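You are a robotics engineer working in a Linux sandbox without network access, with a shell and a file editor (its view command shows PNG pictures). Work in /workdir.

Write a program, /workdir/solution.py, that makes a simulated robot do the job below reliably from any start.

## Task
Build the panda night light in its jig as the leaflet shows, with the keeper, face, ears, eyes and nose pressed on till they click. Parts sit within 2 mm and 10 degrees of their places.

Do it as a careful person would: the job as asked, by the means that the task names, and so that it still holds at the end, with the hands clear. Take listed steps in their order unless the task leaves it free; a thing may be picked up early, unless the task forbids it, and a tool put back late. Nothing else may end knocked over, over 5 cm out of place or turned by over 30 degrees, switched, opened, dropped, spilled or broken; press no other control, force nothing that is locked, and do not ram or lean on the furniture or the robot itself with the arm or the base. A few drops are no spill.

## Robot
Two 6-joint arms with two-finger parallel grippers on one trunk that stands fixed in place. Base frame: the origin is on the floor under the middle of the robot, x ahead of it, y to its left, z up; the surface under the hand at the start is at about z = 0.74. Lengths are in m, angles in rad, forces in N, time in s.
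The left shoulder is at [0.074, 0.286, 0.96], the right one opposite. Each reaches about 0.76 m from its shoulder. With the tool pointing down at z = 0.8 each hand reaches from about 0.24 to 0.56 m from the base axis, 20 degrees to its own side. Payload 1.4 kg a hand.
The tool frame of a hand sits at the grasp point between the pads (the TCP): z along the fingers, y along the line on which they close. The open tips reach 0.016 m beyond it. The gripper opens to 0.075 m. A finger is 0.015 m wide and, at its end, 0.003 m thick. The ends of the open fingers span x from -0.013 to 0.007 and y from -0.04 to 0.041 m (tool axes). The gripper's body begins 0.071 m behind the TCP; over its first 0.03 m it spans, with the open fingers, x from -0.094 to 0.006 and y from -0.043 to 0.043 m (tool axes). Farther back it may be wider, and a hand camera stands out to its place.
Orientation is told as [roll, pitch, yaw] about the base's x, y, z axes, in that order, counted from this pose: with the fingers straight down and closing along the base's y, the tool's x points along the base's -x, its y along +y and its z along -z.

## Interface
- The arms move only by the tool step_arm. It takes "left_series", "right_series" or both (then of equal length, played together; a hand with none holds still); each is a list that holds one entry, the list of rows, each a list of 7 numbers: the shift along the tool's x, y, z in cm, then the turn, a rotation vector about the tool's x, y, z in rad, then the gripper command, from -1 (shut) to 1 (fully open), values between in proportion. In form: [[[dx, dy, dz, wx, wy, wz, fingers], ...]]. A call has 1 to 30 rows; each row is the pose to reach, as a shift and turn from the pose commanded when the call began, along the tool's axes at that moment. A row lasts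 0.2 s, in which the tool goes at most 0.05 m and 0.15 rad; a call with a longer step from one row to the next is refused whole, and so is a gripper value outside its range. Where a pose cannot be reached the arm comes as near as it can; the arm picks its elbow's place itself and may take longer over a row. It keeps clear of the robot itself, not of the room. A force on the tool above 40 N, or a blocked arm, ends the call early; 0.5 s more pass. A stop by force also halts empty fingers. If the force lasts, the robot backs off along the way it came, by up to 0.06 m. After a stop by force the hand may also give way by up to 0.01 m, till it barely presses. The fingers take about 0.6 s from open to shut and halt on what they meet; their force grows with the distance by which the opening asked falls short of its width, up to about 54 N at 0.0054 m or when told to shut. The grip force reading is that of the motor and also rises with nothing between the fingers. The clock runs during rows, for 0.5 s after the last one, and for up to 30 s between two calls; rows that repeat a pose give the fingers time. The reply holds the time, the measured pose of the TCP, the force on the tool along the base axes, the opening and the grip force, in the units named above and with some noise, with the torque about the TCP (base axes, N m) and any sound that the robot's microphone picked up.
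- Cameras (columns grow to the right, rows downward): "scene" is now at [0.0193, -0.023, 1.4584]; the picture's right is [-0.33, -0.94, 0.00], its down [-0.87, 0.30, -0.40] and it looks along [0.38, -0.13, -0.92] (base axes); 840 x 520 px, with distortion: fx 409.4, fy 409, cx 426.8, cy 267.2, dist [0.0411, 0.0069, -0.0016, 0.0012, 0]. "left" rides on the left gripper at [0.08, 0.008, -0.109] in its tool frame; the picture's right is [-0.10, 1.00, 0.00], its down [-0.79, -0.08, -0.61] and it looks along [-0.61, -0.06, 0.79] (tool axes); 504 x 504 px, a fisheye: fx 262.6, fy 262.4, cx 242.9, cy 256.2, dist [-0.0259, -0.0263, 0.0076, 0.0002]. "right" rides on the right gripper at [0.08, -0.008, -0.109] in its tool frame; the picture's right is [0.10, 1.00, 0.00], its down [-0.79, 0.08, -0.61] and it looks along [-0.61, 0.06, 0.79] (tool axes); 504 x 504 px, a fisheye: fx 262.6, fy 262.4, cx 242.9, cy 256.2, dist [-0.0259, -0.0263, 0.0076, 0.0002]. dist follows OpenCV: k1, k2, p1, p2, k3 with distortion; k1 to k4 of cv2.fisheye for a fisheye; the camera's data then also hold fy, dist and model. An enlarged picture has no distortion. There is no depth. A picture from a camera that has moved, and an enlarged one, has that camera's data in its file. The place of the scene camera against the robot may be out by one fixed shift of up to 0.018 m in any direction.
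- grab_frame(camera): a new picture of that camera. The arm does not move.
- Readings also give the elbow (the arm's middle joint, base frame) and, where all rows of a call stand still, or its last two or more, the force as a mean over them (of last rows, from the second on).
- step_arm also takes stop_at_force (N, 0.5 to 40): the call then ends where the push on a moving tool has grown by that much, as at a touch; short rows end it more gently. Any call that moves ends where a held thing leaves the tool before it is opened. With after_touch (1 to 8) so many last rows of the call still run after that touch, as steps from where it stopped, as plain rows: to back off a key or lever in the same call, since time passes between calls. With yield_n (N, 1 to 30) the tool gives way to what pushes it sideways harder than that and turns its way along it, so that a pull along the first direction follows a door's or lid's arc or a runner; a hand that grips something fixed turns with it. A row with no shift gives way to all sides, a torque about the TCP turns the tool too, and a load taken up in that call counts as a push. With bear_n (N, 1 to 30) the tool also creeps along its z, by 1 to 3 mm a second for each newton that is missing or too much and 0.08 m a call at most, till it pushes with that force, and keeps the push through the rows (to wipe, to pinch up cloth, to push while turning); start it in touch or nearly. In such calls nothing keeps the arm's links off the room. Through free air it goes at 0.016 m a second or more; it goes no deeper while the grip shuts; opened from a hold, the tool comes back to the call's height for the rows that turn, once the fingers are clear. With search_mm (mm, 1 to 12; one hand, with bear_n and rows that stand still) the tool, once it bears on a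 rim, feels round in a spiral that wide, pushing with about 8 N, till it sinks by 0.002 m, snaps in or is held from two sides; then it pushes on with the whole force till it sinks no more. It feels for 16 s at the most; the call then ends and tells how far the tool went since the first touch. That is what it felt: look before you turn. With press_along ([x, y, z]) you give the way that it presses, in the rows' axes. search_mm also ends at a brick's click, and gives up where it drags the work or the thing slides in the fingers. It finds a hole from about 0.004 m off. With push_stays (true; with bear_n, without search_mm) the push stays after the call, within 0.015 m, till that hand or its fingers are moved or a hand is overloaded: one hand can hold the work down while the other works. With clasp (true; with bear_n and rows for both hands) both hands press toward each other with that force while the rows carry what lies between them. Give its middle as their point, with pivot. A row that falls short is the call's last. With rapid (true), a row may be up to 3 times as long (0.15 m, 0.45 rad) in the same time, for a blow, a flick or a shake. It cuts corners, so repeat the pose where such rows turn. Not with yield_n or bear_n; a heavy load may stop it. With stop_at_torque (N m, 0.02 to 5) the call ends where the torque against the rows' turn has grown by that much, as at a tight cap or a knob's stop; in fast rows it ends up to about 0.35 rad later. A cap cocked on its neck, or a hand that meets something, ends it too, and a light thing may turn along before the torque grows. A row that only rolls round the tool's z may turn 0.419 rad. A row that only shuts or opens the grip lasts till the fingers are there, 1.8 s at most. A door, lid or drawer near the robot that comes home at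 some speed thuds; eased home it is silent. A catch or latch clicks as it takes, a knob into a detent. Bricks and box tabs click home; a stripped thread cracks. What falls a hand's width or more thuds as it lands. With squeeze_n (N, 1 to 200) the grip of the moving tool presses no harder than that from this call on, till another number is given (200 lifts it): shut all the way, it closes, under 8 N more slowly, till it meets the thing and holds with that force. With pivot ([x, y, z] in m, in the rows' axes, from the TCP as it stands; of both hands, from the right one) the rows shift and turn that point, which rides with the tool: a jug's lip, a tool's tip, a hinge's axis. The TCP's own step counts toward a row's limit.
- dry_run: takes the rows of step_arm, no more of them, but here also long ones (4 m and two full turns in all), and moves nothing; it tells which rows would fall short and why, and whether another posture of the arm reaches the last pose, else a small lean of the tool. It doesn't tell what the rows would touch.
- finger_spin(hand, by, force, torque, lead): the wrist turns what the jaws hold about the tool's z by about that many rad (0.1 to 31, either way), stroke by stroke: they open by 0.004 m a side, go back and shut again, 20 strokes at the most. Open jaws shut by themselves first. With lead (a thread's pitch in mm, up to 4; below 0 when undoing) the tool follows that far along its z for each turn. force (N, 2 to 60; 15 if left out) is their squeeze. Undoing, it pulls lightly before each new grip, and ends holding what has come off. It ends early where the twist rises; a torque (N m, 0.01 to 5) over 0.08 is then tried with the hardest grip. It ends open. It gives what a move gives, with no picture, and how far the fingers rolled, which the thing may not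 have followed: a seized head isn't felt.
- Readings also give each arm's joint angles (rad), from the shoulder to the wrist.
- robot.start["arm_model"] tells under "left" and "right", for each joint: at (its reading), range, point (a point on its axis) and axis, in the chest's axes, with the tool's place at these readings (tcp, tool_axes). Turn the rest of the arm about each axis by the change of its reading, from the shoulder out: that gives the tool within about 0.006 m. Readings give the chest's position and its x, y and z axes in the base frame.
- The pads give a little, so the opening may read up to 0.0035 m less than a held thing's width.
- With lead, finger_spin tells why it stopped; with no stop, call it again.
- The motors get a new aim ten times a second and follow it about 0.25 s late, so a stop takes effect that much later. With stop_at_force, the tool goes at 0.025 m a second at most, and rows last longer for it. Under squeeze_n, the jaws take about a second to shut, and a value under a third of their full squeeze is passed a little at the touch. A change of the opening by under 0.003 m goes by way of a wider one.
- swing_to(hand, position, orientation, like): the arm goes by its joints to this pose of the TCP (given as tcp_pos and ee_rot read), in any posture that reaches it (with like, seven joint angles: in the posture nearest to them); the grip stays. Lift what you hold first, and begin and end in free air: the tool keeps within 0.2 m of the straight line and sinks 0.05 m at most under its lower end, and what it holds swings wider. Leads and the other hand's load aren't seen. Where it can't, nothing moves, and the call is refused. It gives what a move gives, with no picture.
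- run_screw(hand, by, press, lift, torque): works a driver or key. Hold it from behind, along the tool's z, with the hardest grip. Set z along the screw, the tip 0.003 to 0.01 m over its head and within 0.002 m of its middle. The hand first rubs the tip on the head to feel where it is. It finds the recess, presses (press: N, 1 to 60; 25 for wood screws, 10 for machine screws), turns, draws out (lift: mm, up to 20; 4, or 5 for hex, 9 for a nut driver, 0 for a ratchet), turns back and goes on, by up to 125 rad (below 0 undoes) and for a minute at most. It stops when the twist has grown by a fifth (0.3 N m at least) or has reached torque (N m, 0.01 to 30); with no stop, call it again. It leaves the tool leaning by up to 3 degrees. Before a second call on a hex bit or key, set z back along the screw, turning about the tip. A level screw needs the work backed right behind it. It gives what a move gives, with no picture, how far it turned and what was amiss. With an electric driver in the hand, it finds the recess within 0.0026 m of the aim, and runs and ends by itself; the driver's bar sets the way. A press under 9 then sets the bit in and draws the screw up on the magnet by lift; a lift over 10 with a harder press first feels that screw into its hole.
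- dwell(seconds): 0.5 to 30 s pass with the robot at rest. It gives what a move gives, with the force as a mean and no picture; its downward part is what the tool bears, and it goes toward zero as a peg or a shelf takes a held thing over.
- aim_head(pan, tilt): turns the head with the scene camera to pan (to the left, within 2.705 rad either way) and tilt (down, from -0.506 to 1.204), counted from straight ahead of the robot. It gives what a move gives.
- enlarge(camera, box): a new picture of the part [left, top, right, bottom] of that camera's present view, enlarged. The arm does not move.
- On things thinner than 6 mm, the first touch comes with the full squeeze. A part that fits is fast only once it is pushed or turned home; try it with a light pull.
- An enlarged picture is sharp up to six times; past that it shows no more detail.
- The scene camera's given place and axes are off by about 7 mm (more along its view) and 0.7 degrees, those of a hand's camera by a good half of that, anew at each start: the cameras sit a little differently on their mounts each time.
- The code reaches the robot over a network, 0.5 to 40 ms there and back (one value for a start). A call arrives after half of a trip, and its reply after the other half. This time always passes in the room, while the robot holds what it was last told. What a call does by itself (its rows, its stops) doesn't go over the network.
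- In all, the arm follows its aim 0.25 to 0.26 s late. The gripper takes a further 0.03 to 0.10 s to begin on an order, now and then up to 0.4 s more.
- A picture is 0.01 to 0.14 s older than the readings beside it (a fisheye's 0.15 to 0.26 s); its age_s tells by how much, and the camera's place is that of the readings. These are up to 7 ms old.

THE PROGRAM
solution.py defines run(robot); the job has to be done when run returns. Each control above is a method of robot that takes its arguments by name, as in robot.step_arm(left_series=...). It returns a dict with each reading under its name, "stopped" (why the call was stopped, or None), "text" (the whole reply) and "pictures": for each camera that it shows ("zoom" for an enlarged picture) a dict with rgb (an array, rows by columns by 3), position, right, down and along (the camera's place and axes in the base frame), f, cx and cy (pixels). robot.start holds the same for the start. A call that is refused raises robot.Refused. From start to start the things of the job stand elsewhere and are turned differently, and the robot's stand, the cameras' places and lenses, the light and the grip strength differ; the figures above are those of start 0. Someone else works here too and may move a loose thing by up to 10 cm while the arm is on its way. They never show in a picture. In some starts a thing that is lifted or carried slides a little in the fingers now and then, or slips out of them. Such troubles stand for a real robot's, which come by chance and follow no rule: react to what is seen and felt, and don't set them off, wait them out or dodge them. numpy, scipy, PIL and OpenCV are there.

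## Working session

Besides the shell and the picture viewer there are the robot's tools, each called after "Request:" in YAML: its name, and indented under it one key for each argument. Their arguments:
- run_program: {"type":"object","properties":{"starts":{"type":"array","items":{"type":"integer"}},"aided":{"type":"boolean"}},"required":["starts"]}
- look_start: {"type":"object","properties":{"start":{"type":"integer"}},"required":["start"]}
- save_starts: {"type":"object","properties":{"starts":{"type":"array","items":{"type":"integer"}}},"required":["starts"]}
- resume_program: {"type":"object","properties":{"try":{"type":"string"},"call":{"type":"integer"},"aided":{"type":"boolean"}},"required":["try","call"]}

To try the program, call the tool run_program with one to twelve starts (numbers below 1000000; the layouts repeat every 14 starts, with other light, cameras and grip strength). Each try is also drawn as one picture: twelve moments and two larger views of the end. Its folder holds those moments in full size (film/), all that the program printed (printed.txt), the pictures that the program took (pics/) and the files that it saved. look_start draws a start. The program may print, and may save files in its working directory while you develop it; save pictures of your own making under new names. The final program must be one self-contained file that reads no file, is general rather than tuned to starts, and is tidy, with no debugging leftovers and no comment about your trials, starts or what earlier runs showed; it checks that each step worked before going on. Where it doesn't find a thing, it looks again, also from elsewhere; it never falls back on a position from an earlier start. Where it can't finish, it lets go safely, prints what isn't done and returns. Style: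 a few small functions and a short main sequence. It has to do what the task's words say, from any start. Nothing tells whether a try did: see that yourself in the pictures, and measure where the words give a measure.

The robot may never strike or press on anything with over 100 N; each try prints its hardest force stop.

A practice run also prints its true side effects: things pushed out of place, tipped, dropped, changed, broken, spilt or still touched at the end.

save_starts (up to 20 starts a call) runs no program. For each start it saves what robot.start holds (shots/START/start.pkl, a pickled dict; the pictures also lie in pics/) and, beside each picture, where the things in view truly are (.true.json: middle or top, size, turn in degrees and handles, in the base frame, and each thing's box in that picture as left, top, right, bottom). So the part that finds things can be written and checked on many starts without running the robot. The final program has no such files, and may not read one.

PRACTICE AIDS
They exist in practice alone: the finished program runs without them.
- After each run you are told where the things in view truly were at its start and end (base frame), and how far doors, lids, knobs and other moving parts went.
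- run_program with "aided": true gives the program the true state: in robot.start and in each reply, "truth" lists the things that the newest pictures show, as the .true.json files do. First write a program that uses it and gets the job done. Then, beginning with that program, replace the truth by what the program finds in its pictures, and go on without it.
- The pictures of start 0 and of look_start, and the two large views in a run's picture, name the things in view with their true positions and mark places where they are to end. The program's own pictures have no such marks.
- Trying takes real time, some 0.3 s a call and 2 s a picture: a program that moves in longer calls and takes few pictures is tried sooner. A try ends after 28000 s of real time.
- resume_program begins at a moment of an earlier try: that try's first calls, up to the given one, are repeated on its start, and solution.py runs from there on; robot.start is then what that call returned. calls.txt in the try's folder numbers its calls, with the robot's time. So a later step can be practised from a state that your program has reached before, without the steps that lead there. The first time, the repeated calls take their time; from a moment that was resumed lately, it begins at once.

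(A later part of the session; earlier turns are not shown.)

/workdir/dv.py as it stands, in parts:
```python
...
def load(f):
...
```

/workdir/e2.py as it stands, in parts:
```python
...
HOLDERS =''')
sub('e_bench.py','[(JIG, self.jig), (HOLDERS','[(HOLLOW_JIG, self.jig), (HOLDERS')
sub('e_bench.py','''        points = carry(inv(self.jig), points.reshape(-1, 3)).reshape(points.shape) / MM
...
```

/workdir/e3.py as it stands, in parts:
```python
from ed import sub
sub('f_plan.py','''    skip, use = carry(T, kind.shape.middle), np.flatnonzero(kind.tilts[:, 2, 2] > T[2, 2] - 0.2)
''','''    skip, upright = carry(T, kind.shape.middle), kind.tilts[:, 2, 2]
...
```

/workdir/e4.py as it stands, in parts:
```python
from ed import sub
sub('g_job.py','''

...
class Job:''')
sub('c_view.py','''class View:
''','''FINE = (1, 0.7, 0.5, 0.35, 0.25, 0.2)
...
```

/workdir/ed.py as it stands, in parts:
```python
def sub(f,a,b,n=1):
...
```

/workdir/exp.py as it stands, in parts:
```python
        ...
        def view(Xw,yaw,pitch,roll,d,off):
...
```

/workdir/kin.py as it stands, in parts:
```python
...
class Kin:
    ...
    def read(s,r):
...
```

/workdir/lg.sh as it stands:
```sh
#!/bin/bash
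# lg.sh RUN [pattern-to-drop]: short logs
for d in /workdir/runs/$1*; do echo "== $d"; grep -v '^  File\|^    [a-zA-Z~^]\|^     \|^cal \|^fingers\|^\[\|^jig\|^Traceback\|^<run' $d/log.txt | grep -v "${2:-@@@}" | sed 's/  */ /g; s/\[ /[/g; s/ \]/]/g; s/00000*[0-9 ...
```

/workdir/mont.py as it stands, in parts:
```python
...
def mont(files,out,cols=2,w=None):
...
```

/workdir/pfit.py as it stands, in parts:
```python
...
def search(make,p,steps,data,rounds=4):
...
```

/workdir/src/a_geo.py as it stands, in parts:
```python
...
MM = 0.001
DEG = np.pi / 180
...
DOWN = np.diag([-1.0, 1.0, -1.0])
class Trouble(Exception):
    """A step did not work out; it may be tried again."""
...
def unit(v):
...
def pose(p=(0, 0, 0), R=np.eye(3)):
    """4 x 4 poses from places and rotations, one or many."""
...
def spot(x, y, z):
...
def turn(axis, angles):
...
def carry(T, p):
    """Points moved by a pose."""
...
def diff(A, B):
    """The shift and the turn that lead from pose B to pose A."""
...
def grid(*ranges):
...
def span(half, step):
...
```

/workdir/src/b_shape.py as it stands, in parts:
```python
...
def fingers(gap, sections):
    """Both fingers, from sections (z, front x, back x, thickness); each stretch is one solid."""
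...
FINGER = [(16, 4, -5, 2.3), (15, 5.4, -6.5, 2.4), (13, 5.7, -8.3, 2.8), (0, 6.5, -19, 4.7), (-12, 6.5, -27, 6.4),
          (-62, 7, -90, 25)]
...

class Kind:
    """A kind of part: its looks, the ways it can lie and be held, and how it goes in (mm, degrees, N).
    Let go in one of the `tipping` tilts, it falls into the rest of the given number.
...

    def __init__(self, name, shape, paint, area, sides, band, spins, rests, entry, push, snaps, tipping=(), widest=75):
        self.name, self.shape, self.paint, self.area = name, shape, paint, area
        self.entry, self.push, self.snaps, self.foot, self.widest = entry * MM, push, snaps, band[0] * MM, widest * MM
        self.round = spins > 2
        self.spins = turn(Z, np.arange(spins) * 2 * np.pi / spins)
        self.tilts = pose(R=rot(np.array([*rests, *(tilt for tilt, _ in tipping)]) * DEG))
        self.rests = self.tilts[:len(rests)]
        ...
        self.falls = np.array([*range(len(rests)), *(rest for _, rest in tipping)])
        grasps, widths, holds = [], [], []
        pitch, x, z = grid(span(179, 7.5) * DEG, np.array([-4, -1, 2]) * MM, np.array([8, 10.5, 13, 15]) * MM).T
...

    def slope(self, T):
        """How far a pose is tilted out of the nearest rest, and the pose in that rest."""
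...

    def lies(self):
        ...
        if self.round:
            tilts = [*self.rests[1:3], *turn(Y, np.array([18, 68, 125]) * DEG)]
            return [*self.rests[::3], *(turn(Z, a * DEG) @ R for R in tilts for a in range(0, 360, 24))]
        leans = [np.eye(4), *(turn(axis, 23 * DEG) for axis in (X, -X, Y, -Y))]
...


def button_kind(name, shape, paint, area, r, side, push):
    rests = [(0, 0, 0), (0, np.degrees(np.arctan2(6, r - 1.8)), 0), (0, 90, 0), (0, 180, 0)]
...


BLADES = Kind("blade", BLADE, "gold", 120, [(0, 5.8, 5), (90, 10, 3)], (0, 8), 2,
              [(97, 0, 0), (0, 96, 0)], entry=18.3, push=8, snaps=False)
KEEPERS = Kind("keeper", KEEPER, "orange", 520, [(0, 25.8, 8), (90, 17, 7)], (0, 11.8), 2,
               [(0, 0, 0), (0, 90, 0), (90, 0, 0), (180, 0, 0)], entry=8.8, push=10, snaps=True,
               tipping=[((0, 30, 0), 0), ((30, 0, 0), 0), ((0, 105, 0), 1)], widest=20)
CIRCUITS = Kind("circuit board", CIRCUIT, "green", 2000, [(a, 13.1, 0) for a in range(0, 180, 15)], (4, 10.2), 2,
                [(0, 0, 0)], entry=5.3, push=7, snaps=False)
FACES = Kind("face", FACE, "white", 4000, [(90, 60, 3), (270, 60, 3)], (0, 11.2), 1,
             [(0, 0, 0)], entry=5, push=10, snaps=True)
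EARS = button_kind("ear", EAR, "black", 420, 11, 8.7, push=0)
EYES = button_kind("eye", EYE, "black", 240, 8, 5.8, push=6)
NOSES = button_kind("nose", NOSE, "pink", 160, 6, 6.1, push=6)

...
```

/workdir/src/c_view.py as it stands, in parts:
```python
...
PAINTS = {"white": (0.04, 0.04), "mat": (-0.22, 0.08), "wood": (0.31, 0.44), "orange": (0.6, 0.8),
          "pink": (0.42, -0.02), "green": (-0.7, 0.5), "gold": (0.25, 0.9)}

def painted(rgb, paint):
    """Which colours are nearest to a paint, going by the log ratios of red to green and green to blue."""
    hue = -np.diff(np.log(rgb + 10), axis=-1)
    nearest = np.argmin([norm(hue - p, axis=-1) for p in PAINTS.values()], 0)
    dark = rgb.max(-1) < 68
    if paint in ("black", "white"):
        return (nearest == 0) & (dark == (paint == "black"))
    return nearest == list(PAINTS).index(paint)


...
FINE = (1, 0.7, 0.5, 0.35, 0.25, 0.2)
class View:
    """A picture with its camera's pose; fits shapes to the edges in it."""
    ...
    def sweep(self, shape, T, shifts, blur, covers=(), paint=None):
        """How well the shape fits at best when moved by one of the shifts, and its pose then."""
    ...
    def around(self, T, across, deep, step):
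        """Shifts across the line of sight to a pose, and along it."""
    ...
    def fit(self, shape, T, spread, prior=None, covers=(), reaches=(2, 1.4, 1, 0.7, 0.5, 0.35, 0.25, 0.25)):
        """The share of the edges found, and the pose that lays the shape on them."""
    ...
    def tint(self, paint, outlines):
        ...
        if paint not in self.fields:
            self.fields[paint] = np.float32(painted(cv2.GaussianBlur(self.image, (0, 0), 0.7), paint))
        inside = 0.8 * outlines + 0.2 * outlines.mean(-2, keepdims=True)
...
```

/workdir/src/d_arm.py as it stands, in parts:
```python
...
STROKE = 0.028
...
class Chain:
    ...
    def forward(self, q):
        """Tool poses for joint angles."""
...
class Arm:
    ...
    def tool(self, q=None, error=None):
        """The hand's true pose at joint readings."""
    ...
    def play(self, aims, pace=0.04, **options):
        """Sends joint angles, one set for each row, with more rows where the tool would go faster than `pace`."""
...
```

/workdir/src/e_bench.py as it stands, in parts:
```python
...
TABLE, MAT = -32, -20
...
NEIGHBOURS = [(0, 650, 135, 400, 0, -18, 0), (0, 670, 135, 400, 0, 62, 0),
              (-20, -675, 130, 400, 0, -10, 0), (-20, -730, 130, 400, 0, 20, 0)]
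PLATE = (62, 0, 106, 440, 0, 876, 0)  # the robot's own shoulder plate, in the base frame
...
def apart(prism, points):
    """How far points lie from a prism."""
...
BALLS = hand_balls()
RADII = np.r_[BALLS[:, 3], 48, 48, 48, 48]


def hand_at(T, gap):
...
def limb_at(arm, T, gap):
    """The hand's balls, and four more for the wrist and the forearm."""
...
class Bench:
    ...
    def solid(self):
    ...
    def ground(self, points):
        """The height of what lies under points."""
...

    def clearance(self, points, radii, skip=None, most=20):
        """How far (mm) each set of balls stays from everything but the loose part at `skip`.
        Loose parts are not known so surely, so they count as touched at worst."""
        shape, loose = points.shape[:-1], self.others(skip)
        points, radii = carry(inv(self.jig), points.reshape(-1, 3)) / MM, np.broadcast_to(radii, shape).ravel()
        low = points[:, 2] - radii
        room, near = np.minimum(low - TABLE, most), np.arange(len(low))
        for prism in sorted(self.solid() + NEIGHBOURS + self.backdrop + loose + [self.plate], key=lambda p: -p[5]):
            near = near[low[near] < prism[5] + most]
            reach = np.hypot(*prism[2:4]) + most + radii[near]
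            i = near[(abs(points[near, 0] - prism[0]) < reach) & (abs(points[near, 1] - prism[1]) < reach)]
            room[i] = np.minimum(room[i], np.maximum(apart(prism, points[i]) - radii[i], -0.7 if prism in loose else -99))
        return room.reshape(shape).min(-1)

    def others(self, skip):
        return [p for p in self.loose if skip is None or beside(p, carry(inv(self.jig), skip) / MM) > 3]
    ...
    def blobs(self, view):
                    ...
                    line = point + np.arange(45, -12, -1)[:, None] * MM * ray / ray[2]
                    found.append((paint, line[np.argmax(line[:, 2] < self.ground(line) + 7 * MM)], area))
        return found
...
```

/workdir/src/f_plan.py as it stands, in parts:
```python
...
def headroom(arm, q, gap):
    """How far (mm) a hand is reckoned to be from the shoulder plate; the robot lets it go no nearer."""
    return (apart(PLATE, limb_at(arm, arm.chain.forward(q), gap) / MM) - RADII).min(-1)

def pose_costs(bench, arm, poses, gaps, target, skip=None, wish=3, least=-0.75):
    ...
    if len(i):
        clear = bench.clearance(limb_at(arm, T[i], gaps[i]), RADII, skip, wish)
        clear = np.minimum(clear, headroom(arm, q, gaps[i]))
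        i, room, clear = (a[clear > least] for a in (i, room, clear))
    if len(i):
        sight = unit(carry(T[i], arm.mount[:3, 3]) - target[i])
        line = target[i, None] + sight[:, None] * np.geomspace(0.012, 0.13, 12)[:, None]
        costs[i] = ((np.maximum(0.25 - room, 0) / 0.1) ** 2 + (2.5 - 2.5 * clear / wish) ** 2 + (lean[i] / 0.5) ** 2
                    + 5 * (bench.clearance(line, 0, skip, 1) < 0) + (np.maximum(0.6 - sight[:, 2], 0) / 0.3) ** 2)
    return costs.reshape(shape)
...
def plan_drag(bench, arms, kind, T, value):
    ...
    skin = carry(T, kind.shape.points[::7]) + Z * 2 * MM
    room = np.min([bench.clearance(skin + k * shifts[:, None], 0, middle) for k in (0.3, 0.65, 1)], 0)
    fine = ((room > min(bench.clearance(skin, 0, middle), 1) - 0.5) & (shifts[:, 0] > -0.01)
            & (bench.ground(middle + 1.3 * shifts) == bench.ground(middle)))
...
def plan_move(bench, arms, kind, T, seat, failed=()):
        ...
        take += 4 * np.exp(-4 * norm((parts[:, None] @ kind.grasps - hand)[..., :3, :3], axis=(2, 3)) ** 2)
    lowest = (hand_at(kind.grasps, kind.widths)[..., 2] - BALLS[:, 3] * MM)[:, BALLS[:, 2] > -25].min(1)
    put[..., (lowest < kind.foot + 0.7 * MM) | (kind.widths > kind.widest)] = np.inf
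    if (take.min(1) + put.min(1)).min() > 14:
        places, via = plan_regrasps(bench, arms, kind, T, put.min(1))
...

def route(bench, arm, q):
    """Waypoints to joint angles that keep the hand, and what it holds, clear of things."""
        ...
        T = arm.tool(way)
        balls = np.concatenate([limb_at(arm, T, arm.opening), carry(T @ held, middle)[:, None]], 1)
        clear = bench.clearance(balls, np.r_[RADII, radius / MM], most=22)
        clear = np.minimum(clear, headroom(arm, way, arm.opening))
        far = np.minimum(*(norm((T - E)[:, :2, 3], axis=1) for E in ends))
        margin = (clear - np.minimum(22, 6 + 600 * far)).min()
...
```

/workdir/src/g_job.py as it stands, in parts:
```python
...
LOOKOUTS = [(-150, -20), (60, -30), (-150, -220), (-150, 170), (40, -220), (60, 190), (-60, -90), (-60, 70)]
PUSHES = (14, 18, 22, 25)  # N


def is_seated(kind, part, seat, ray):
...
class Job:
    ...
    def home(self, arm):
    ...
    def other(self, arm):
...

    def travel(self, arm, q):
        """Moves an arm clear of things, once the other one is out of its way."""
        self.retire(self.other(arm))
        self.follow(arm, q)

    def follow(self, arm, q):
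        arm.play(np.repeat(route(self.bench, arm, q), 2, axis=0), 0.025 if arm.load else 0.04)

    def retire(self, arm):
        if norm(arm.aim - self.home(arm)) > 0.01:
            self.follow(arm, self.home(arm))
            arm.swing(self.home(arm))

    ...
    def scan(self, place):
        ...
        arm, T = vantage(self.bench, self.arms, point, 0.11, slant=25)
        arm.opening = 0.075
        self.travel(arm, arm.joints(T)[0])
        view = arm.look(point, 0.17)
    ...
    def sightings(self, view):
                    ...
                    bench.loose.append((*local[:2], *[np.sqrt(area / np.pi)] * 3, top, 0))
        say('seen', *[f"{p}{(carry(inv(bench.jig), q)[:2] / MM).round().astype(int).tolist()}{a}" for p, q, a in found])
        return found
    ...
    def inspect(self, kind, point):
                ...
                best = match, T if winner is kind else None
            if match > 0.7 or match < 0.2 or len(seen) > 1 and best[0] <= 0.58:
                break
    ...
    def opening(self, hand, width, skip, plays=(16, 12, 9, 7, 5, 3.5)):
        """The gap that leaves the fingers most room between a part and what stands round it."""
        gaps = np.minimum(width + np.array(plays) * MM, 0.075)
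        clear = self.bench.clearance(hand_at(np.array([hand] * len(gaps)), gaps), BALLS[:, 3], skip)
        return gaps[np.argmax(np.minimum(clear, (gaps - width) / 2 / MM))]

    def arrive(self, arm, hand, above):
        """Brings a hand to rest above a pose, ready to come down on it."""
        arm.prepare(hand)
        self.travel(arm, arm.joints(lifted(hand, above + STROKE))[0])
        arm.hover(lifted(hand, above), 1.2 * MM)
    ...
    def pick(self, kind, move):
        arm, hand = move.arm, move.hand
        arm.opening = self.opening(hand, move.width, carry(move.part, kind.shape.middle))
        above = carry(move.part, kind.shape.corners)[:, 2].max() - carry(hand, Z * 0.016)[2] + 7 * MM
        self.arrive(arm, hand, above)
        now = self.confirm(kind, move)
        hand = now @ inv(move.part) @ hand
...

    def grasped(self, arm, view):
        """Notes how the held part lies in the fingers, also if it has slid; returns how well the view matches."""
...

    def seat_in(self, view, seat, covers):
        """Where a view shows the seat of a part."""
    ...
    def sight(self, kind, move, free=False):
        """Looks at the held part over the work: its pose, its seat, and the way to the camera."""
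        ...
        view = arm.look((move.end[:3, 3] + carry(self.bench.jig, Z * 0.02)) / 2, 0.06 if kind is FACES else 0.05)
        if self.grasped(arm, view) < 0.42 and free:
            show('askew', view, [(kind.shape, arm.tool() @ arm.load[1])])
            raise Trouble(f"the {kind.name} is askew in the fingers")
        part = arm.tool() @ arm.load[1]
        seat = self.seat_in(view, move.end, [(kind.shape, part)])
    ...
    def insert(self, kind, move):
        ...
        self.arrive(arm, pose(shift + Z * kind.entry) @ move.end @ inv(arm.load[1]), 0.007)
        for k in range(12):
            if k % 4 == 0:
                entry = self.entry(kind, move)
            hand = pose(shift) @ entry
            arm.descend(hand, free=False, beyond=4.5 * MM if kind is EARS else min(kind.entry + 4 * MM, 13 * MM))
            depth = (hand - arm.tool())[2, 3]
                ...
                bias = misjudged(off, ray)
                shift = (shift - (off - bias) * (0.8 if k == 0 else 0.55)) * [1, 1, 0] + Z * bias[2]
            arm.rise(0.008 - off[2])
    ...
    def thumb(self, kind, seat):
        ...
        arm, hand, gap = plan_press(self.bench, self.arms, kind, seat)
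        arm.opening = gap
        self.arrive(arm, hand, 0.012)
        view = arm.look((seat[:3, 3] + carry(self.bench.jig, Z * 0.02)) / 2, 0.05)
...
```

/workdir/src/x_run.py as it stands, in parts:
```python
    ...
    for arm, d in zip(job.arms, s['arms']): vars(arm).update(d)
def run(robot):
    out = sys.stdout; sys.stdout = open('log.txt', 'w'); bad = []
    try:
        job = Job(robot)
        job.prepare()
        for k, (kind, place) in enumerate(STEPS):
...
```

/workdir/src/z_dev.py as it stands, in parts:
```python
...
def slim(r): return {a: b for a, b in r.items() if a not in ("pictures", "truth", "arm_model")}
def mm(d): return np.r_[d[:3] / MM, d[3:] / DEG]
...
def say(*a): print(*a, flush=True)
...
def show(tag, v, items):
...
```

```bash
cd /workdir && grep -n '^  gap' runs/028_start22/log.txt | tail -10 | cut -c1-60 | tr '\n' ';'; echo; grep '^  gap' runs/028_start40/log.txt | tail -12 | cut -c1-60| tr '\n' ';'; echo; awk '$2>1560 && $2<1640 {printf "%s:%s:%s ", $1,$2,substr($4,1,2)}' runs/028_start22/calls.txt; echo; awk '$2>1300 && $2<1372 {printf "%s:%s:%s ", $1,$2,substr($4,1,2)}' runs/028_start40/calls.txt; echo; grep -H 'left the tool' runs/02*/log.txt | cut -c1-120; grep -H '^  held' runs/028*/log.txt | awk '{gsub(/\[|\]/," "); if ($4^2+$6^2>4) print}' | cut -c1-90
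```

```text
137:  gap 0.0147 0.016 39.9;153:  gap 0.0144 0.016 40.4;164:  gap 0.0103 0.012 40.0;169:  gap 0.0106 0.012 41.2;174:  gap 0.0106 0.012 41.1;179:  gap 0.0105 0.012 39.7;184:  gap 0.0105 0.012 39.4;189:  gap 0.01 0.012 44.4;194:  gap 0.0104 0.012 41.0;199:  gap 0.0104 0.012 40.3;
  gap 0.0204 0.022 44.7;  gap 0.0203 0.022 45.2;  gap 0.0144 0.016 37.2;  gap 0.0146 0.016 42.4;  gap 0.0107 0.012 44.6;  gap 0.0106 0.012 37.4;  gap 0.0108 0.012 36.9;  gap 0.0106 0.012 38.1;  gap 0.0108 0.012 41.6;  gap 0.0106 0.012 37.1;  gap 0.0119 0.012 0.4;  gap 0.0107 0.012 37.3;
504:1564.4:st 505:1565.1:sw 506:1570.0:st 507:1570.0:en 508:1593.2:st 509:1593.9:sw 510:1598.8:st 511:1602.7:st 512:1607.0:st 513:1607.0:en 514:1611.4:st 515:1612.3:st 516:1614.2:st 517:1616.1:st 518:1617.0:st 519:1618.3:st 520:1620.2:st 521:1625.0:st 522:1625.7:sw 523:1625.7:en 524:1631.5:st 525:1631.5:en 526:1639.0:st 
444:1301.5:st 445:1301.5:en 446:1311.3:st 447:1315.6:st 448:1320.3:st 449:1325.1:st 450:1329.8:st 451:1329.8:en 452:1334.9:st 453:1335.8:st 454:1337.7:st 455:1339.6:st 456:1345.0:st 457:1349.4:st 458:1354.1:st 459:1356.8:st 460:1357.8:st 461:1359.4:st 462:1361.1:st 463:1366.5:st 464:1367.2:sw 465:1367.2:en 
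runs/022_start8/log.txt:   text 203.2 stopped in row 5 (right hand): the held thing left the tool; the commanded pose is
runs/025_start8/log.txt:   text 236.5 stopped in row 5 (right hand): the held thing left the tool; the commanded pose is
runs/028_start22/log.txt:   text 1616.1 stopped in row 6 (left hand): the held thing left the tool; the commanded pose i
runs/028_start40/log.txt:   text 1356.8 stopped in row 12 (right hand): the held thing left the tool; the commanded pose
runs/028_start38/log.txt:  held 0.65   4.41 -0.32  2.46  0.17  0.58 -0.24 
runs/028_start44/log.txt:  held 0.83   2.71  0.09  1.27  0.13  3.6  -0.   
```

```bash
cd /workdir && sed -n '200,212p' runs/028_start22/log.txt | cut -c1-200; grep -B4 -A8 'left the tool' runs/025_start8/log.txt | cut -c1-170; ./lg.sh 028_start40 | tail -8 | cut -c1-120
```

```text
inspect nose 0.84 [-99.56  41.57 -13.82] tilt 90
PLAN nose 12.5 left mat lean [14.92 19.99] grip [-6.95  0.   15.79] 0.012 endtilt 55 t 1565.1
  pick 0.8 [-2.17 -0.84 -0.28 -0.18  0.07 -1.27] 0.019
  left [ 0.   -0.46  0.87]
   text 1616.1 heard: thud
   text 1616.1 stopped in row 6 (left hand): the held thing left the tool; the commanded pose is now the measured one
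TROUBLE the left arm was held up
seen
seen black[-72, 126]150
seen black[21, -50]33 black[179, -398]401
seen
seen black[-4, 16]89 black[-4, -13]129 black[23, 33]424
seen orange[-181, -171]337
    down [-0.21 -0.76 -1.66 -0.08 -0.13  0.08] [  0.  -3.  13. -10.   3.  -1.]
    down [ 0.29 -0.24  1.22  0.03 -0.01  0.08] [-1. -2. -1.  2. -0. -2.]
  pick 0.84 [ 0.39  1.25  0.49 -0.92  0.22 -0.4 ] 0.026000000000000002
    down [-0.26  1.1   0.63  0.21 -0.27 -0.07] [ 2. -5.  7. -7.  1.  3.]
   text 236.5 stopped in row 5 (right hand): the held thing left the tool; the commanded pose is now the measured one
TROUBLE the right arm met something
seen white[-98, 33]4000 gold[9, 97]51 black[-168, -234]75 pink[33, 195]143 black[-160, -305]147 black[-15, -183]187 black[79, -5]267 black[36, -120]383 orange[87, 213]407
inspect left blade [0.59] [10.42 95.81 -1.15] tilt 0
PLAN blade 2.5 right seat lean [7.49 7.5 ] grip [-0.48  0.   18.97] 0.0058 endtilt 0 t 247.0
    down [ 0.77  0.96  2.1   0.29 -0.1   0.04] [-0. -3. -4.  2. -2. -1.]
    down [ 0.38  0.05 -0.71 -0.05 -0.01 -0.11] [-0.  3. -2.  0.  1.  2.]
  pick 0.83 [-1.95  2.76  0.47 -0.23  0.18 -1.5 ] 0.012799999999999999
    down [-0.87 -0.36 -0.97 -0.27  0.17  0.11] [ 1.  4. -3.  5.  1. -1.]
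 gap 0.0119 0.012 0.4
inspect nose 0.83 [-96.35 8.33 -13.54] tilt 90
PLAN nose 13.1 right mat lean [22.57 12.49] grip [-0.82 -0. 14.17] 0.012 endtilt 55 t 1810.4
 pick 0.97 [-1.2 -2. 0.33 -0.16 -0.11 -0.16] 0.019
 left [-0.59 -0.17 0.28]
 gap 0.0107 0.012 37.3
inspect nose 0.82 [-97.28 10.43 -13.51] tilt 90
PLAN nose 13.1 right mat lean [22.51 12.49] grip [-0.82 0. 14.17] 0.012 endtilt 55 t 1872.8
```

```bash
cd /workdir && python3 - <<'E'
from mont import mont
import glob,re
def nth(run,tag,pat):
    L=[l for l in open(f'runs/{run}/log.txt') if l.startswith(tag)]
    fs=sorted(glob.glob(f'runs/{run}/v*_{tag.strip()}.jpg'))
    return [f for l,f in zip(L,fs) if re.search(pat,l)]
a=nth('028_start44','  pick','pick 0.18')+nth('028_start44','inspect','keeper 0.(57|47)')+nth('028_start22','  pick','pick 0.44')+nth('028_start22','inspect','nose 0.77')+nth('028_start46','inspect','nose 0.(27|55|14)')
print(a); mont(a,'m.png',4,460)
E
```

```text
['runs/028_start44/v017_pick.jpg', 'runs/028_start44/v015_inspect.jpg', 'runs/028_start44/v019_inspect.jpg', 'runs/028_start22/v052_pick.jpg', 'runs/028_start22/v051_inspect.jpg', 'runs/028_start46/v060_inspect.jpg', 'runs/028_start46/v061_inspect.jpg', 'runs/028_start46/v063_inspect.jpg']
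```

View /workdir/m.png

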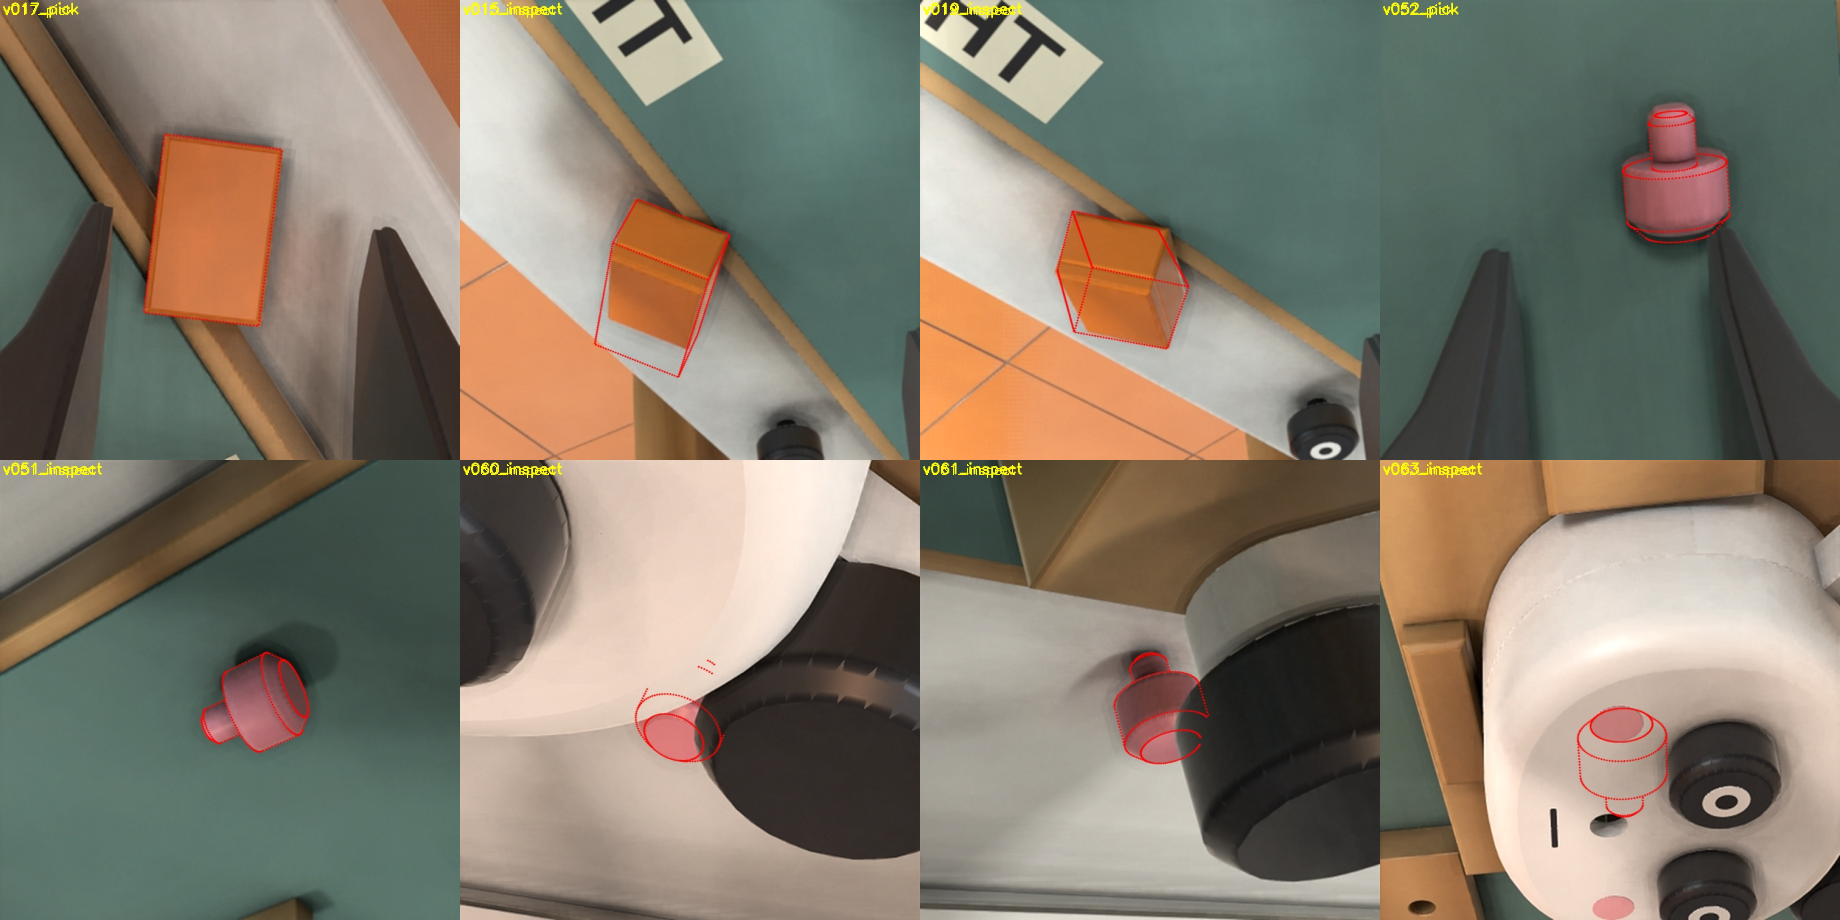

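```bash
cd /workdir && for s in 40 46 22 44; do ./lg.sh 028_start$s '^seen\|^  gap\|^inspect\|^  press\|^  pick\|^  left\|sits' | sed '/PLAN keeper/,$d' | sed 's/ sight.*part/ P/; s/ held \([0-9.]*\) \[\([^ ]* [^ ]* [^ ]*\) [^ ]* \([^ ]*\).*/h\1[\2|\3]/; s/ grip.*\] 0/ 0/' | tr '\n' ' ' | sed 's/PECK/\nPECK/g; s/PLAN/\nPLAN/g'; echo; done
```

```text
== /workdir/runs/028_start40 
PLAN blade 10.8 left seat lean [37.5 37.5] 0.0058 endtilt 0 t 131.8 h0.78[0.4 0.31 1.04|8.16]  P [-1.2 -2.67 24.98 -0.79 8.52 -0.7]  
PECK 0 depth 0.5 -0.3 shift [0. 0. 0.] h0.65[0.01 0. 0.07|-0.49]  P [3.91 -3.71 18.02 -0.95 -1.84 -0.55]  
PECK 1 depth 0.9 -0.2 shift [-3.21 3.17 -0.12] h0.53[-0.02 0.02 -0.01|-0.36]  P [-0.82 0.24 17.58 -0.54 -2. -1.29]  
PECK 2 depth 0.5 -0.5 shift [-2.42 3.09 -0.33] h0.54[-0.04 0.04 -0.02|-0.42]  P [0.1 0.43 17.75 -0.84 -2.34 -1.52]  
PECK 3 depth 0.6 -0.5 shift [-2.36 2.96 -0.25] h0.5[0. -0.03 -0.04|-0.43]  P [0.07 0.43 17.81 -0.72 -2.8 -2.5] h0.65[-0.04 0.08 -0.04|0.14]  P [-3.96 2.36 25.03 -0.07 -1.76 -2.28]  
PECK 4 depth 0.8 -0.1 shift [-2.43 2.83 -0.22] h0.56[0.01 -0.04 0.05|-0.54]  P [1.45 0.76 18.41 -0.62 -1.51 1.07]  
PECK 5 depth 11.4 17.6 shift [-3.59 2.45 0.06]  held -0.1 [0.22 -0.09 0.08 -0.08 0.3 -0.03]  P [-2.34 0.22 0.19 -0.36 -1.19 0.67] DONE blade 0 256.4 
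PLAN blade 11.2 right seat lean [37.5 37.5] 0.0058 endtilt 0 t 269.1 h0.9[-0.05 -0.04 -0.15|0.26]  P [-0.98 1.67 24.73 -0.06 0.5 -1.41]  
PECK 0 depth 11.5 18.1 shift [0. 0. 0.]  held -0.15 [-0.18 -0.29 -0.05 -0.06 -0.06 -0.]  P [2.2 -0.41 -0.87 -0.13 -0.83 0.33] DONE blade 0 356.6 
== /workdir/runs/028_start46 
PLAN blade 4.2 left seat lean [14.98 15.] 0.0058 endtilt 0 t 146.5 h0.7[-0.17 0.13 -0.04|0.52]  P [3. -0.53 27.03 -1.28 0.13 0.09]  
PECK 0 depth 1.1 0.1 shift [0. 0. 0.] h0.76[-0.57 0.04 -0.27|0.6]  P [-1.03 0.31 17.8 0.09 0.87 -0.47]  
PECK 1 depth 0.8 -0.5 shift [1.47 -0.4 -0.43] h0.75[-0.08 0.05 0.05|-0.47]  P [1.83 -0.92 17.71 -0.31 -0.02 -0.54]  
PECK 2 depth 0.8 -0.6 shift [0.81 0.06 -0.5] h0.8[-0.09 -0.01 -0.11|-1.69]  P [2.39 -0.59 17.83 -0.13 -1.72 -0.64]  
PECK 3 depth 11.0 17.6 shift [-0.53 0.33 -0.4] h0.03[-0.01 -0.02 0.14|0.52]  P [0.07 0.1 -0.2 -0.05 -1.01 -1.12] DONE blade 0 244.2 
PLAN blade 4.7 left seat lean [15. 15.] 0.0058 endtilt 0 t 259.4 h0.68[-0.49 0.03 -0.18|-0.89]  P [-1.04 -0.93 21.22 -0.34 -0.3 -0.61]  
PECK 0 depth 10.3 17.3 shift [0. 0. 0.] h0.03[-0.05 0.34 0.28|0.56]  P [-0.44 0.78 0.27 -0.25 0.75 -0.01] DONE blade 0 327.8 
== /workdir/runs/028_start22 
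PLAN blade 2.2 right seat lean [15. 15.] 0.01 endtilt 0 t 126.7 h0.86[0.07 0.29 -0.22|-2.12]  P [0.67 0.74 26.25 2.22 0.35 0.17]  
PECK 0 depth 1.6 -0.0 shift [0. 0. 0.] h0.71[0.07 -0.08 -0.14|-0.52]  P [1.71 0.51 17.92 0.93 0.19 -0.12]  
PECK 1 depth 12.7 17.7 shift [-1.36 -0.39 -0.33] h0.2[-0.02 0.04 -0.03|0.94]  P [-0.49 -0.04 -0.09 -0.33 0.5 0.09] DONE blade 0 222.3 
PLAN blade 2.1 right seat lean [0.26 0.26] 0.01 endtilt 0 t 228.4 h0.82[-0.26 -0.16 0.1|-0.51]  P [0.59 1.81 25.43 0.59 0.3 0.07]  
PECK 0 depth 1.9 0.5 shift [0. 0. 0.] h0.78[-0.14 -0.01 0.1|-0.69]  P [1.37 0.3 17.23 0.72 0.07 -0.01]  
PECK 1 depth 12.4 17.4 shift [-1.13 0.1 -0.97] h0.5[-0.2 0.13 -0.03|0.]  P [-0.26 0.52 -0.72 1.17 1.41 0.38] DONE blade 0 320.4 
== /workdir/runs/028_start44 
PLAN blade 1.4 right seat lean [0.26 0.26] 0.01 endtilt 0 t 115.6 h0.78[-1.35 -0.24 -0.73|-0.45]  P [1. 3.17 27.16 1.14 0.54 0.16]  
PECK 0 depth 0.8 -0.9 shift [0. 0. 0.] h0.71[-0.02 -0.06 0.06|-0.25]  P [1.57 0.48 18.62 0.29 0.58 0.29]  
PECK 1 depth 12.5 17.3 shift [-1.06 -0.49 0.3] h0.27[0.04 -0.21 -0.04|0.94]  P [0.09 -0.41 0.62 -0.67 1.03 0.13] DONE blade 0 211.0 
PLAN blade 2.4 right seat lean [7.52 7.5] 0.01 endtilt 0 t 217.1 h0.8[-0.32 0.02 -0.25|-1.41]  P [2.95 -1.54 26.26 2.24 0.05 -0.72]  
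PECK 0 depth 0.9 -0.8 shift [0. 0. 0.] h0.71[0.06 -0.02 -0.06|-0.16]  P [1.12 0.62 18.59 -0.12 0.16 0.21]  
PECK 1 depth 12.9 17.9 shift [-0.87 -0.49 0.26] h0.26[-0.09 0.12 -0.09|-0.87]  P [-0.4 -0.14 0.75 0.81 0.69 0.46] DONE blade 0 304.4 
```

```bash
cd /workdir && PYTHONPATH=. python3 - <<'E'
from ed import sub
s=open('src/b_shape.py').read()
a=s.index('        grasps, widths, holds = [], [], []'); b=s.index('    def slope(')
s=s[:a]+'''        found = [grasps_on(band, *side) for side in sides]
        self.grasps, self.widths, self.holds = (np.concatenate(column) for column in zip(*found))
        self.seatable = (lowest(self.grasps) > (band[0] + 0.6) * MM) & (self.widths <= widest * MM)

'''+s[b:]
s=s.replace('''class Kind:''','''def lowest(hands):
    """The height of the fingertips' lowest corner."""
    return carry(hands, np.array([[x, 0, z] for z, *ends, _ in FINGER[:5] for x in ends]) * MM)[..., 2].min(-1)


def grasps_on(band, azimuth, width, half):
    """Poses of a hand that grips a part across a band of its height, their widths, and how much pad touches.
    Where the sides are round (half is 0), only a line touches; it must be well inside the pad."""
    pitch, x, z = grid(span(179, 7.5) * DEG, np.array([-4, -1, 2]) * MM, np.array([8, 10.5, 13, 15]) * MM).T
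    middle = spot(0, 0, np.mean(band)) @ turn(Z, azimuth * DEG)
    hands = middle @ turn(Y, pitch) @ pose(R=DOWN) @ pose(-np.c_[x, 0 * x, z])
    steep = hands[(abs(pitch) < 50 * DEG) & (abs(pitch) > 20 * DEG) & ((z == z.min()) | (z == z.max()))]
    hands = np.r_[hands, pose(np.outer((band[0] + 0.8) * MM - lowest(steep), Z)) @ steep]
    patch = grid(np.linspace(-1, 1, 5) * (half or 2), [0], np.linspace(-0.5, 0.5, 12) * np.ptp(band))
    px, _, pz = np.moveaxis(carry(inv(hands) @ middle, patch * MM), -1, 0) / MM
    lines = ((pz < 15.5) & (px < 5) & (px > np.interp(pz, (0, 13, 16), (-19, -8, -5)))).reshape(-1, 5, 12).mean(2)
    holds = lines.mean(1) if half else lines.min(1)
    firm = holds > 0.3
    return hands[firm], np.full(firm.sum(), width * MM), holds[firm]


class Kind:''')
s=s.replace('''        self.entry, self.push, self.snaps, self.foot, self.widest = entry * MM, push, snaps, band[0] * MM, widest * MM
        self.round = spins > 2
''','''        self.entry, self.push, self.snaps, self.round = entry * MM, push, snaps, spins > 2
''')
s=s.replace('''            tilts = [*self.rests[1:3], *turn(Y, np.array([18, 68, 125]) * DEG)]
            return [*self.rests[::3], *(''','''            tilts = [*self.rests[2:], *turn(Y, np.array([18, 55, 70, 125]) * DEG)]
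            return [*self.rests[:2], *(''')
a=s.index('def button_kind'); b=s.index('BLADES = Kind')
s=s[:a]+'''def button_kind(name, shape, paint, area, r, side, tilts, push):
    """A round part on a peg; it rests upright, upside down, on its side and in the given tilts."""
    return Kind(name, shape, paint, area, [(0, 2 * r, 0)], (0, side), 24, [(0, a, 0) for a in (0, 180, 90, *tilts)],
                entry=6, push=push, snaps=True, tipping=[((0, 97.5, 0), 2)])


'''+s[b:]
s=s.replace('[(97, 0, 0), (0, 96, 0)]','[(90, 0, 0), (0, 90, 0)]').replace('[(90, 60, 3), (270, 60, 3)]','[(90, 60, 0), (270, 60, 0)]')
s=s.replace('11, 8.7, push=0','11, 8.7, [33], push=0').replace('8, 5.8, push=6','8, 5.8, [44], push=6').replace('6, 6.1, push=6','6, 6.1, [], push=6')
open('src/b_shape.py','w').write(s)
sub('c_view.py','''def painted(rgb, paint):
    """Which colours are nearest to a paint, going by the log ratios of red to green and green to blue."""
    hue = -np.diff(np.log(rgb + 10), axis=-1)
    nearest = np.argmin([norm(hue - p, axis=-1) for p in PAINTS.values()], 0)
    dark = rgb.max(-1) < 68
    if paint in ("black", "white"):
        return (nearest == 0) & (dark == (paint == "black"))
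    return nearest == list(PAINTS).index(paint)
''','''def painted(rgb, paint, slack=1):
    """Which colours are nearest to a paint, going by the log ratios of red to green and green to blue."""
    hue = -np.diff(np.log(rgb + 10), axis=-1)
    far = {name: norm(hue - p, axis=-1) for name, p in PAINTS.items()}
    nearest = np.min([*far.values()], 0)
    if paint in ("black", "white"):
        return (far["white"] <= nearest) & ((rgb.max(-1) < 68) == (paint == "black"))
    return far[paint] <= nearest * slack
''')
sub('c_view.py','(0, 0), 0.7), paint))','(0, 0), 0.7), paint, 1.8))')
# clearances
sub('e_bench.py','''RADII = np.r_[BALLS[:, 3], 48, 48, 48, 48]
''','''RADII = np.r_[BALLS[:, 3], 48, 48, 48, 48]
SLACK = np.r_[np.clip(-0.15 * BALLS[:, 2], 0, 9), 9, 9, 9, 9]  # what is far from the fingertips is placed less surely
''')
a=open('src/e_bench.py').read(); i=a.index('    def clearance('); j=a.index('    def others(')
open('src/e_bench.py','w').write(a[:i]+'''    def clearance(self, points, radii, skip=None, most=20):
        """How far (mm) each ball stays from everything but the loose part at `skip`.
        Loose parts are not known so surely, so they count as touched at worst."""
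        shape, loose = points.shape[:-1], self.others(skip)
        points = carry(inv(self.jig), points.reshape(-1, 3)) / MM
        radii, most = (np.broadcast_to(a, shape).ravel() for a in (radii, most))
        room, near, outer = np.minimum(points[:, 2] - radii - TABLE, most), np.arange(len(points)), radii + most
        for prism in sorted(self.solid() + NEIGHBOURS + self.backdrop + loose + [self.plate], key=lambda p: -p[5]):
            near = near[points[near, 2] < prism[5] + outer[near]]
            i = near[(abs(points[near, :2] - prism[:2]) < np.hypot(*prism[2:4]) + outer[near, None]).all(1)]
            room[i] = np.clip(apart(prism, points[i]) - radii[i], -0.7 if prism in loose else -99, room[i])
        return room.reshape(shape)

'''+a[j:])
sub('e_bench.py','''                    found.append((paint, line[np.argmax(line[:, 2] < self.ground(line) + 7 * MM)], area))''',
'''                    top = line[np.argmax(line[:, 2] < self.ground(line) + 7 * MM)]
                    found.append((paint, top, area * (norm(top - view.camera[:3, 3]) / norm(ray)) ** 2))''')
sub('f_plan.py','''    return (apart(PLATE, limb_at(arm, arm.chain.forward(q), gap) / MM) - RADII).min(-1)''','''    return apart(PLATE, limb_at(arm, arm.chain.forward(q), gap) / MM) - RADII''')
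sub('f_plan.py','''        clear = bench.clearance(limb_at(arm, T[i], gaps[i]), RADII, skip, wish)
        clear = np.minimum(clear, headroom(arm, q, gaps[i]))
        i, room, clear = (a[clear > least] for a in (i, room, clear))
''','''        wishes = np.maximum(wish, 3 + SLACK)
        clear = bench.clearance(limb_at(arm, T[i], gaps[i]), RADII, skip, wishes)
        clear = np.minimum(clear, headroom(arm, q, gaps[i]))
        i, room, clear = (a[clear.min(1) > least] for a in (i, room, (clear / wishes).min(1)))
''')
sub('f_plan.py','''        costs[i] = ((np.maximum(0.25 - room, 0) / 0.1) ** 2 + (2.5 - 2.5 * clear / wish) ** 2 + (lean[i] / 0.5) ** 2
                    + 5 * (bench.clearance(line, 0, skip, 1) < 0) + (np.maximum(0.6 - sight[:, 2], 0) / 0.3) ** 2)''',
'''        hidden = 1 - np.maximum(bench.clearance(line, 0, skip, wish / 2).min(1), 0) / (wish / 2)
        costs[i] = ((np.maximum(0.25 - room, 0) / 0.1) ** 2 + (2.5 - 2.5 * clear) ** 2 + (lean[i] / 0.5) ** 2
                    + 5 * hidden + (np.maximum(0.6 - sight[:, 2], 0) / 0.3) ** 2)''')
sub('f_plan.py','''    room = np.min([bench.clearance(skin + k * shifts[:, None], 0, middle) for k in (0.3, 0.65, 1)], 0)
    fine = ((room > min(bench.clearance(skin, 0, middle), 1) - 0.5)''','''    room = np.min([bench.clearance(skin + k * shifts[:, None], 0, middle) for k in (0.3, 0.65, 1)], (0, 2))
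    fine = ((room > bench.clearance(skin, 0, middle, 1).min() - 0.5)''')
sub('f_plan.py','''    lowest = (hand_at(kind.grasps, kind.widths)[..., 2] - BALLS[:, 3] * MM)[:, BALLS[:, 2] > -25].min(1)
    put[..., (lowest < kind.foot + 0.7 * MM) | (kind.widths > kind.widest)] = np.inf
''','''    put[..., ~kind.seatable] = np.inf
''')
sub('f_plan.py','''        clear = bench.clearance(balls, np.r_[RADII, radius / MM], most=22)
        clear = np.minimum(clear, headroom(arm, way, arm.opening))
''','''        clear = bench.clearance(balls, np.r_[RADII + SLACK, radius / MM], most=22).min(1)
        clear = np.minimum(clear, headroom(arm, way, opening).min(1))
''')
sub('f_plan.py','limb_at(arm, T, arm.opening)','limb_at(arm, T, opening)')
sub('f_plan.py','def route(bench, arm, q):','def route(bench, arm, q, opening):')
sub('g_job.py','''    def travel(self, arm, q):
        """Moves an arm clear of things, once the other one is out of its way."""
        self.retire(self.other(arm))
        self.follow(arm, q)

    def follow(self, arm, q):
        arm.play(np.repeat(route(self.bench, arm, q), 2, axis=0), 0.025 if arm.load else 0.04)

    def retire(self, arm):
        if norm(arm.aim - self.home(arm)) > 0.01:
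            self.follow(arm, self.home(arm))
''','''    def travel(self, arm, q, opening=0.075):
        """Moves an arm clear of things, once the other one is out of its way."""
        self.retire(self.other(arm))
        self.follow(arm, q, opening)

    def follow(self, arm, q, opening):
        way = np.repeat(route(self.bench, arm, q, opening), 2, axis=0)
        if opening > arm.opening + 5 * MM:
            arm.play(way[:2])
        arm.opening = opening
        arm.play(way, 0.025 if arm.load else 0.04)

    def retire(self, arm):
        if norm(arm.aim - self.home(arm)) > 0.01:
            self.follow(arm, self.home(arm), arm.opening)
''')
sub('g_job.py','        arm.opening = 0.075\n','',2)
sub('g_job.py','''BALLS[:, 3], skip)
''','''BALLS[:, 3], skip).min(1)
''')
sub('g_job.py','''    def arrive(self, arm, hand, above):''','''    def arrive(self, arm, hand, above, opening=0):''')
sub('g_job.py','''above + STROKE))[0])''','''above + STROKE))[0], opening)''')
sub('g_job.py','''        arm.opening = self.opening(hand, move.width, carry(move.part, kind.shape.middle))
''','')
sub('g_job.py','''        self.arrive(arm, hand, above)
''','''        self.arrive(arm, hand, above, self.opening(hand, move.width, carry(move.part, kind.shape.middle)))
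''')
sub('g_job.py','''        arm.opening = gap
        self.arrive(arm, hand, 0.012)''','''        self.arrive(arm, hand, 0.012, gap)''')
sub('g_job.py','''        arm.opening = 0
''','')
sub('g_job.py','''if match > 0.7 or match < 0.2 or len(seen) > 1 and best[0] <= 0.58:''','''if match > 0.7 or match < 0.2 * len(seen):''')
a=open('src/g_job.py').read(); i=a.index('    def grasped('); j=a.index('    def seat_in(')
open('src/g_job.py','w').write(a[:i]+'''    def grasped(self, arm, view, free):
        """Notes how the held part lies in the fingers; after a carry, it may have slid or turned there."""
        kind, held = arm.load
        close = View(view.picture, arm.mount, [(fingers(arm.gap + MM, FINGER), np.eye(4))])
        give = np.array([0.8 * MM, 0.5 * MM, 0.8 * MM, 0.7 * DEG, (3 if free else 1.5) * DEG, 0.7 * DEG])
        best, middle = close.fit(kind.shape, held, give, reaches=FINE)[1], pose(carry(held, kind.shape.middle))
        match = close.match(kind, best)
        for pitch in (0, 8, -8, 16, -16) * free:
            if match < (0.52 if pitch else 0.72):
                T = middle @ turn(Y, pitch * DEG) @ inv(middle) @ held
                shifts = close.around(T, 6.5 * MM, 0, 0.3 * MM)
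                T = close.sweep(kind.shape, T, shifts[abs(shifts[:, 1]) < MM], 0.6 * MM, paint=kind.paint)[1]
                T = close.fit(kind.shape, T, give, reaches=FINE)[1]
                if close.match(kind, T) > max(0.5, match + 0.1):
                    best, match = T, close.match(kind, T)
        say('  held', round(match, 2), mm(diff(best, held)))
        arm.load = kind, best
        if free and match < 0.42:
            show('askew', view, [(kind.shape, arm.tool() @ arm.load[1])])
            raise Trouble(f"the {kind.name} is askew in the fingers")

'''+a[j:])
sub('g_job.py','''        if self.grasped(arm, view) < 0.42 and free:
            show('askew', view, [(kind.shape, arm.tool() @ arm.load[1])])
            raise Trouble(f"the {kind.name} is askew in the fingers")
''','''        self.grasped(arm, view, free)
''')
sub('g_job.py','''PUSHES = (14, 18, 22, 25)  # N
''','''PUSHES = (14, 18, 22, 25)  # N
PROBES = (0, 0, 0, 1, -1, 0, 2, -2, 0, 1, -1, 3, -3, 0)  # mm along the line of sight, where a picture tells least
''')
sub('g_job.py','''        for k in range(12):
            if k % 4 == 0:
                entry = self.entry(kind, move)
            hand = pose(shift) @ entry
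''','''        for k, probe in enumerate(PROBES):
            if k % 4 == 0:
                entry = self.entry(kind, move)
            probe = unit(entry[:3, :3] @ (arm.mount - arm.load[1])[:3, 3]) * [1, 1, 0] * probe * MM
            hand = pose(shift + probe) @ entry
''')
sub('g_job.py','(shift - (off - bias) *','(shift - (off - bias - probe) *')
sub('x_run.py','''def run(robot):
    out = sys.stdout; sys.stdout = open('log.txt', 'w'); bad = []
    try:
        job = Job(robot)
''','''class Tap:
    def __init__(self, robot): self.robot, self.start, self.Refused, self.file = robot, robot.start, robot.Refused, open('tap.pkl', 'wb')
    def __getattr__(self, name):
        def call(**a):
            r = getattr(self.robot, name)(**a); pickle.dump((name, a, slim(r), r.get('truth')), self.file); self.file.flush(); return r
        return call
def run(robot):
    out = sys.stdout; sys.stdout = open('log.txt', 'w'); bad = []
    try:
        job = Job(Tap(robot))
''')
E
grep -n "kind.foot\|kind.widest" src/*.py; sed -i 's/{a}" for p, q, a in found/{a:.0f}" for p, q, a in found/' src/g_job.py
python3 - <<'E'
from dv import *
for k in (BLADES,KEEPERS,CIRCUITS,FACES,EARS,EYES,NOSES):
    print(k.name,len(k.grasps),k.seatable.sum())
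    G=k.grasps; p=np.round(np.arctan2(-G[:,2,0],-G[:,2,2])/DEG)
    for w in np.unique(k.widths): print('   ',w,*[f'{a:.0f}:{k.holds[(p==a)&k.seatable&(k.widths==w)].max():.2f}' for a in np.unique(p[k.seatable&(k.widths==w)]) if abs(a)<60])
E
```

```text
blade 1219 177
    0.0058 -52:0.45 -45:0.80 -38:0.73 -30:0.70 -22:0.68 -15:0.70 -7:0.67 -0:0.75 7:0.62 15:0.57 22:0.58 30:0.58 38:0.55 45:0.52 52:0.42
    0.01 -52:0.50 -45:0.82 -38:0.78 -30:0.77 -22:0.75 -15:0.73 -7:0.73 -0:0.75 7:0.72 15:0.57 22:0.72 30:0.68 38:0.67 45:0.65 52:0.52
keeper 1211 138
    0.017 -52:0.57 -45:0.80 -38:0.77 -30:0.75 -22:0.72 -15:0.58 -7:0.57 -0:0.55 7:0.55 15:0.55 22:0.58 30:0.58 38:0.58 45:0.57 52:0.47
    0.0258
circuit board 6204 636
    0.0131 -45:0.75 -38:0.67 -30:0.67 -22:0.58 -15:0.50 -7:0.50 -0:0.58 7:0.50 15:0.50 22:0.58 30:0.58 38:0.50 45:0.42
face 1084 238
    0.06 -52:0.58 -45:0.83 -38:0.83 -30:0.75 -22:0.75 -15:0.67 -7:0.67 -0:0.67 7:0.67 15:0.67 22:0.75 30:0.75 38:0.75 45:0.67 52:0.58
ear 535 89
    0.022 -52:0.33 -45:0.83 -38:0.75 -30:0.75 -22:0.67 -15:0.75 -7:0.75 -0:0.75 7:0.75 15:0.75 22:0.67 30:0.67 38:0.67 45:0.58 52:0.33
eye 516 48
    0.016 -45:0.75 -38:0.67 -30:0.58 -22:0.58 -15:0.50 -7:0.50 -0:0.58 7:0.50 15:0.50 22:0.50 30:0.50 38:0.50 45:0.33
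nose 518 51
    0.012 -45:0.75 -38:0.67 -30:0.58 -22:0.58 -15:0.50 -7:0.50 -0:0.58 7:0.50 15:0.50 22:0.50 30:0.58 38:0.50 45:0.42
```

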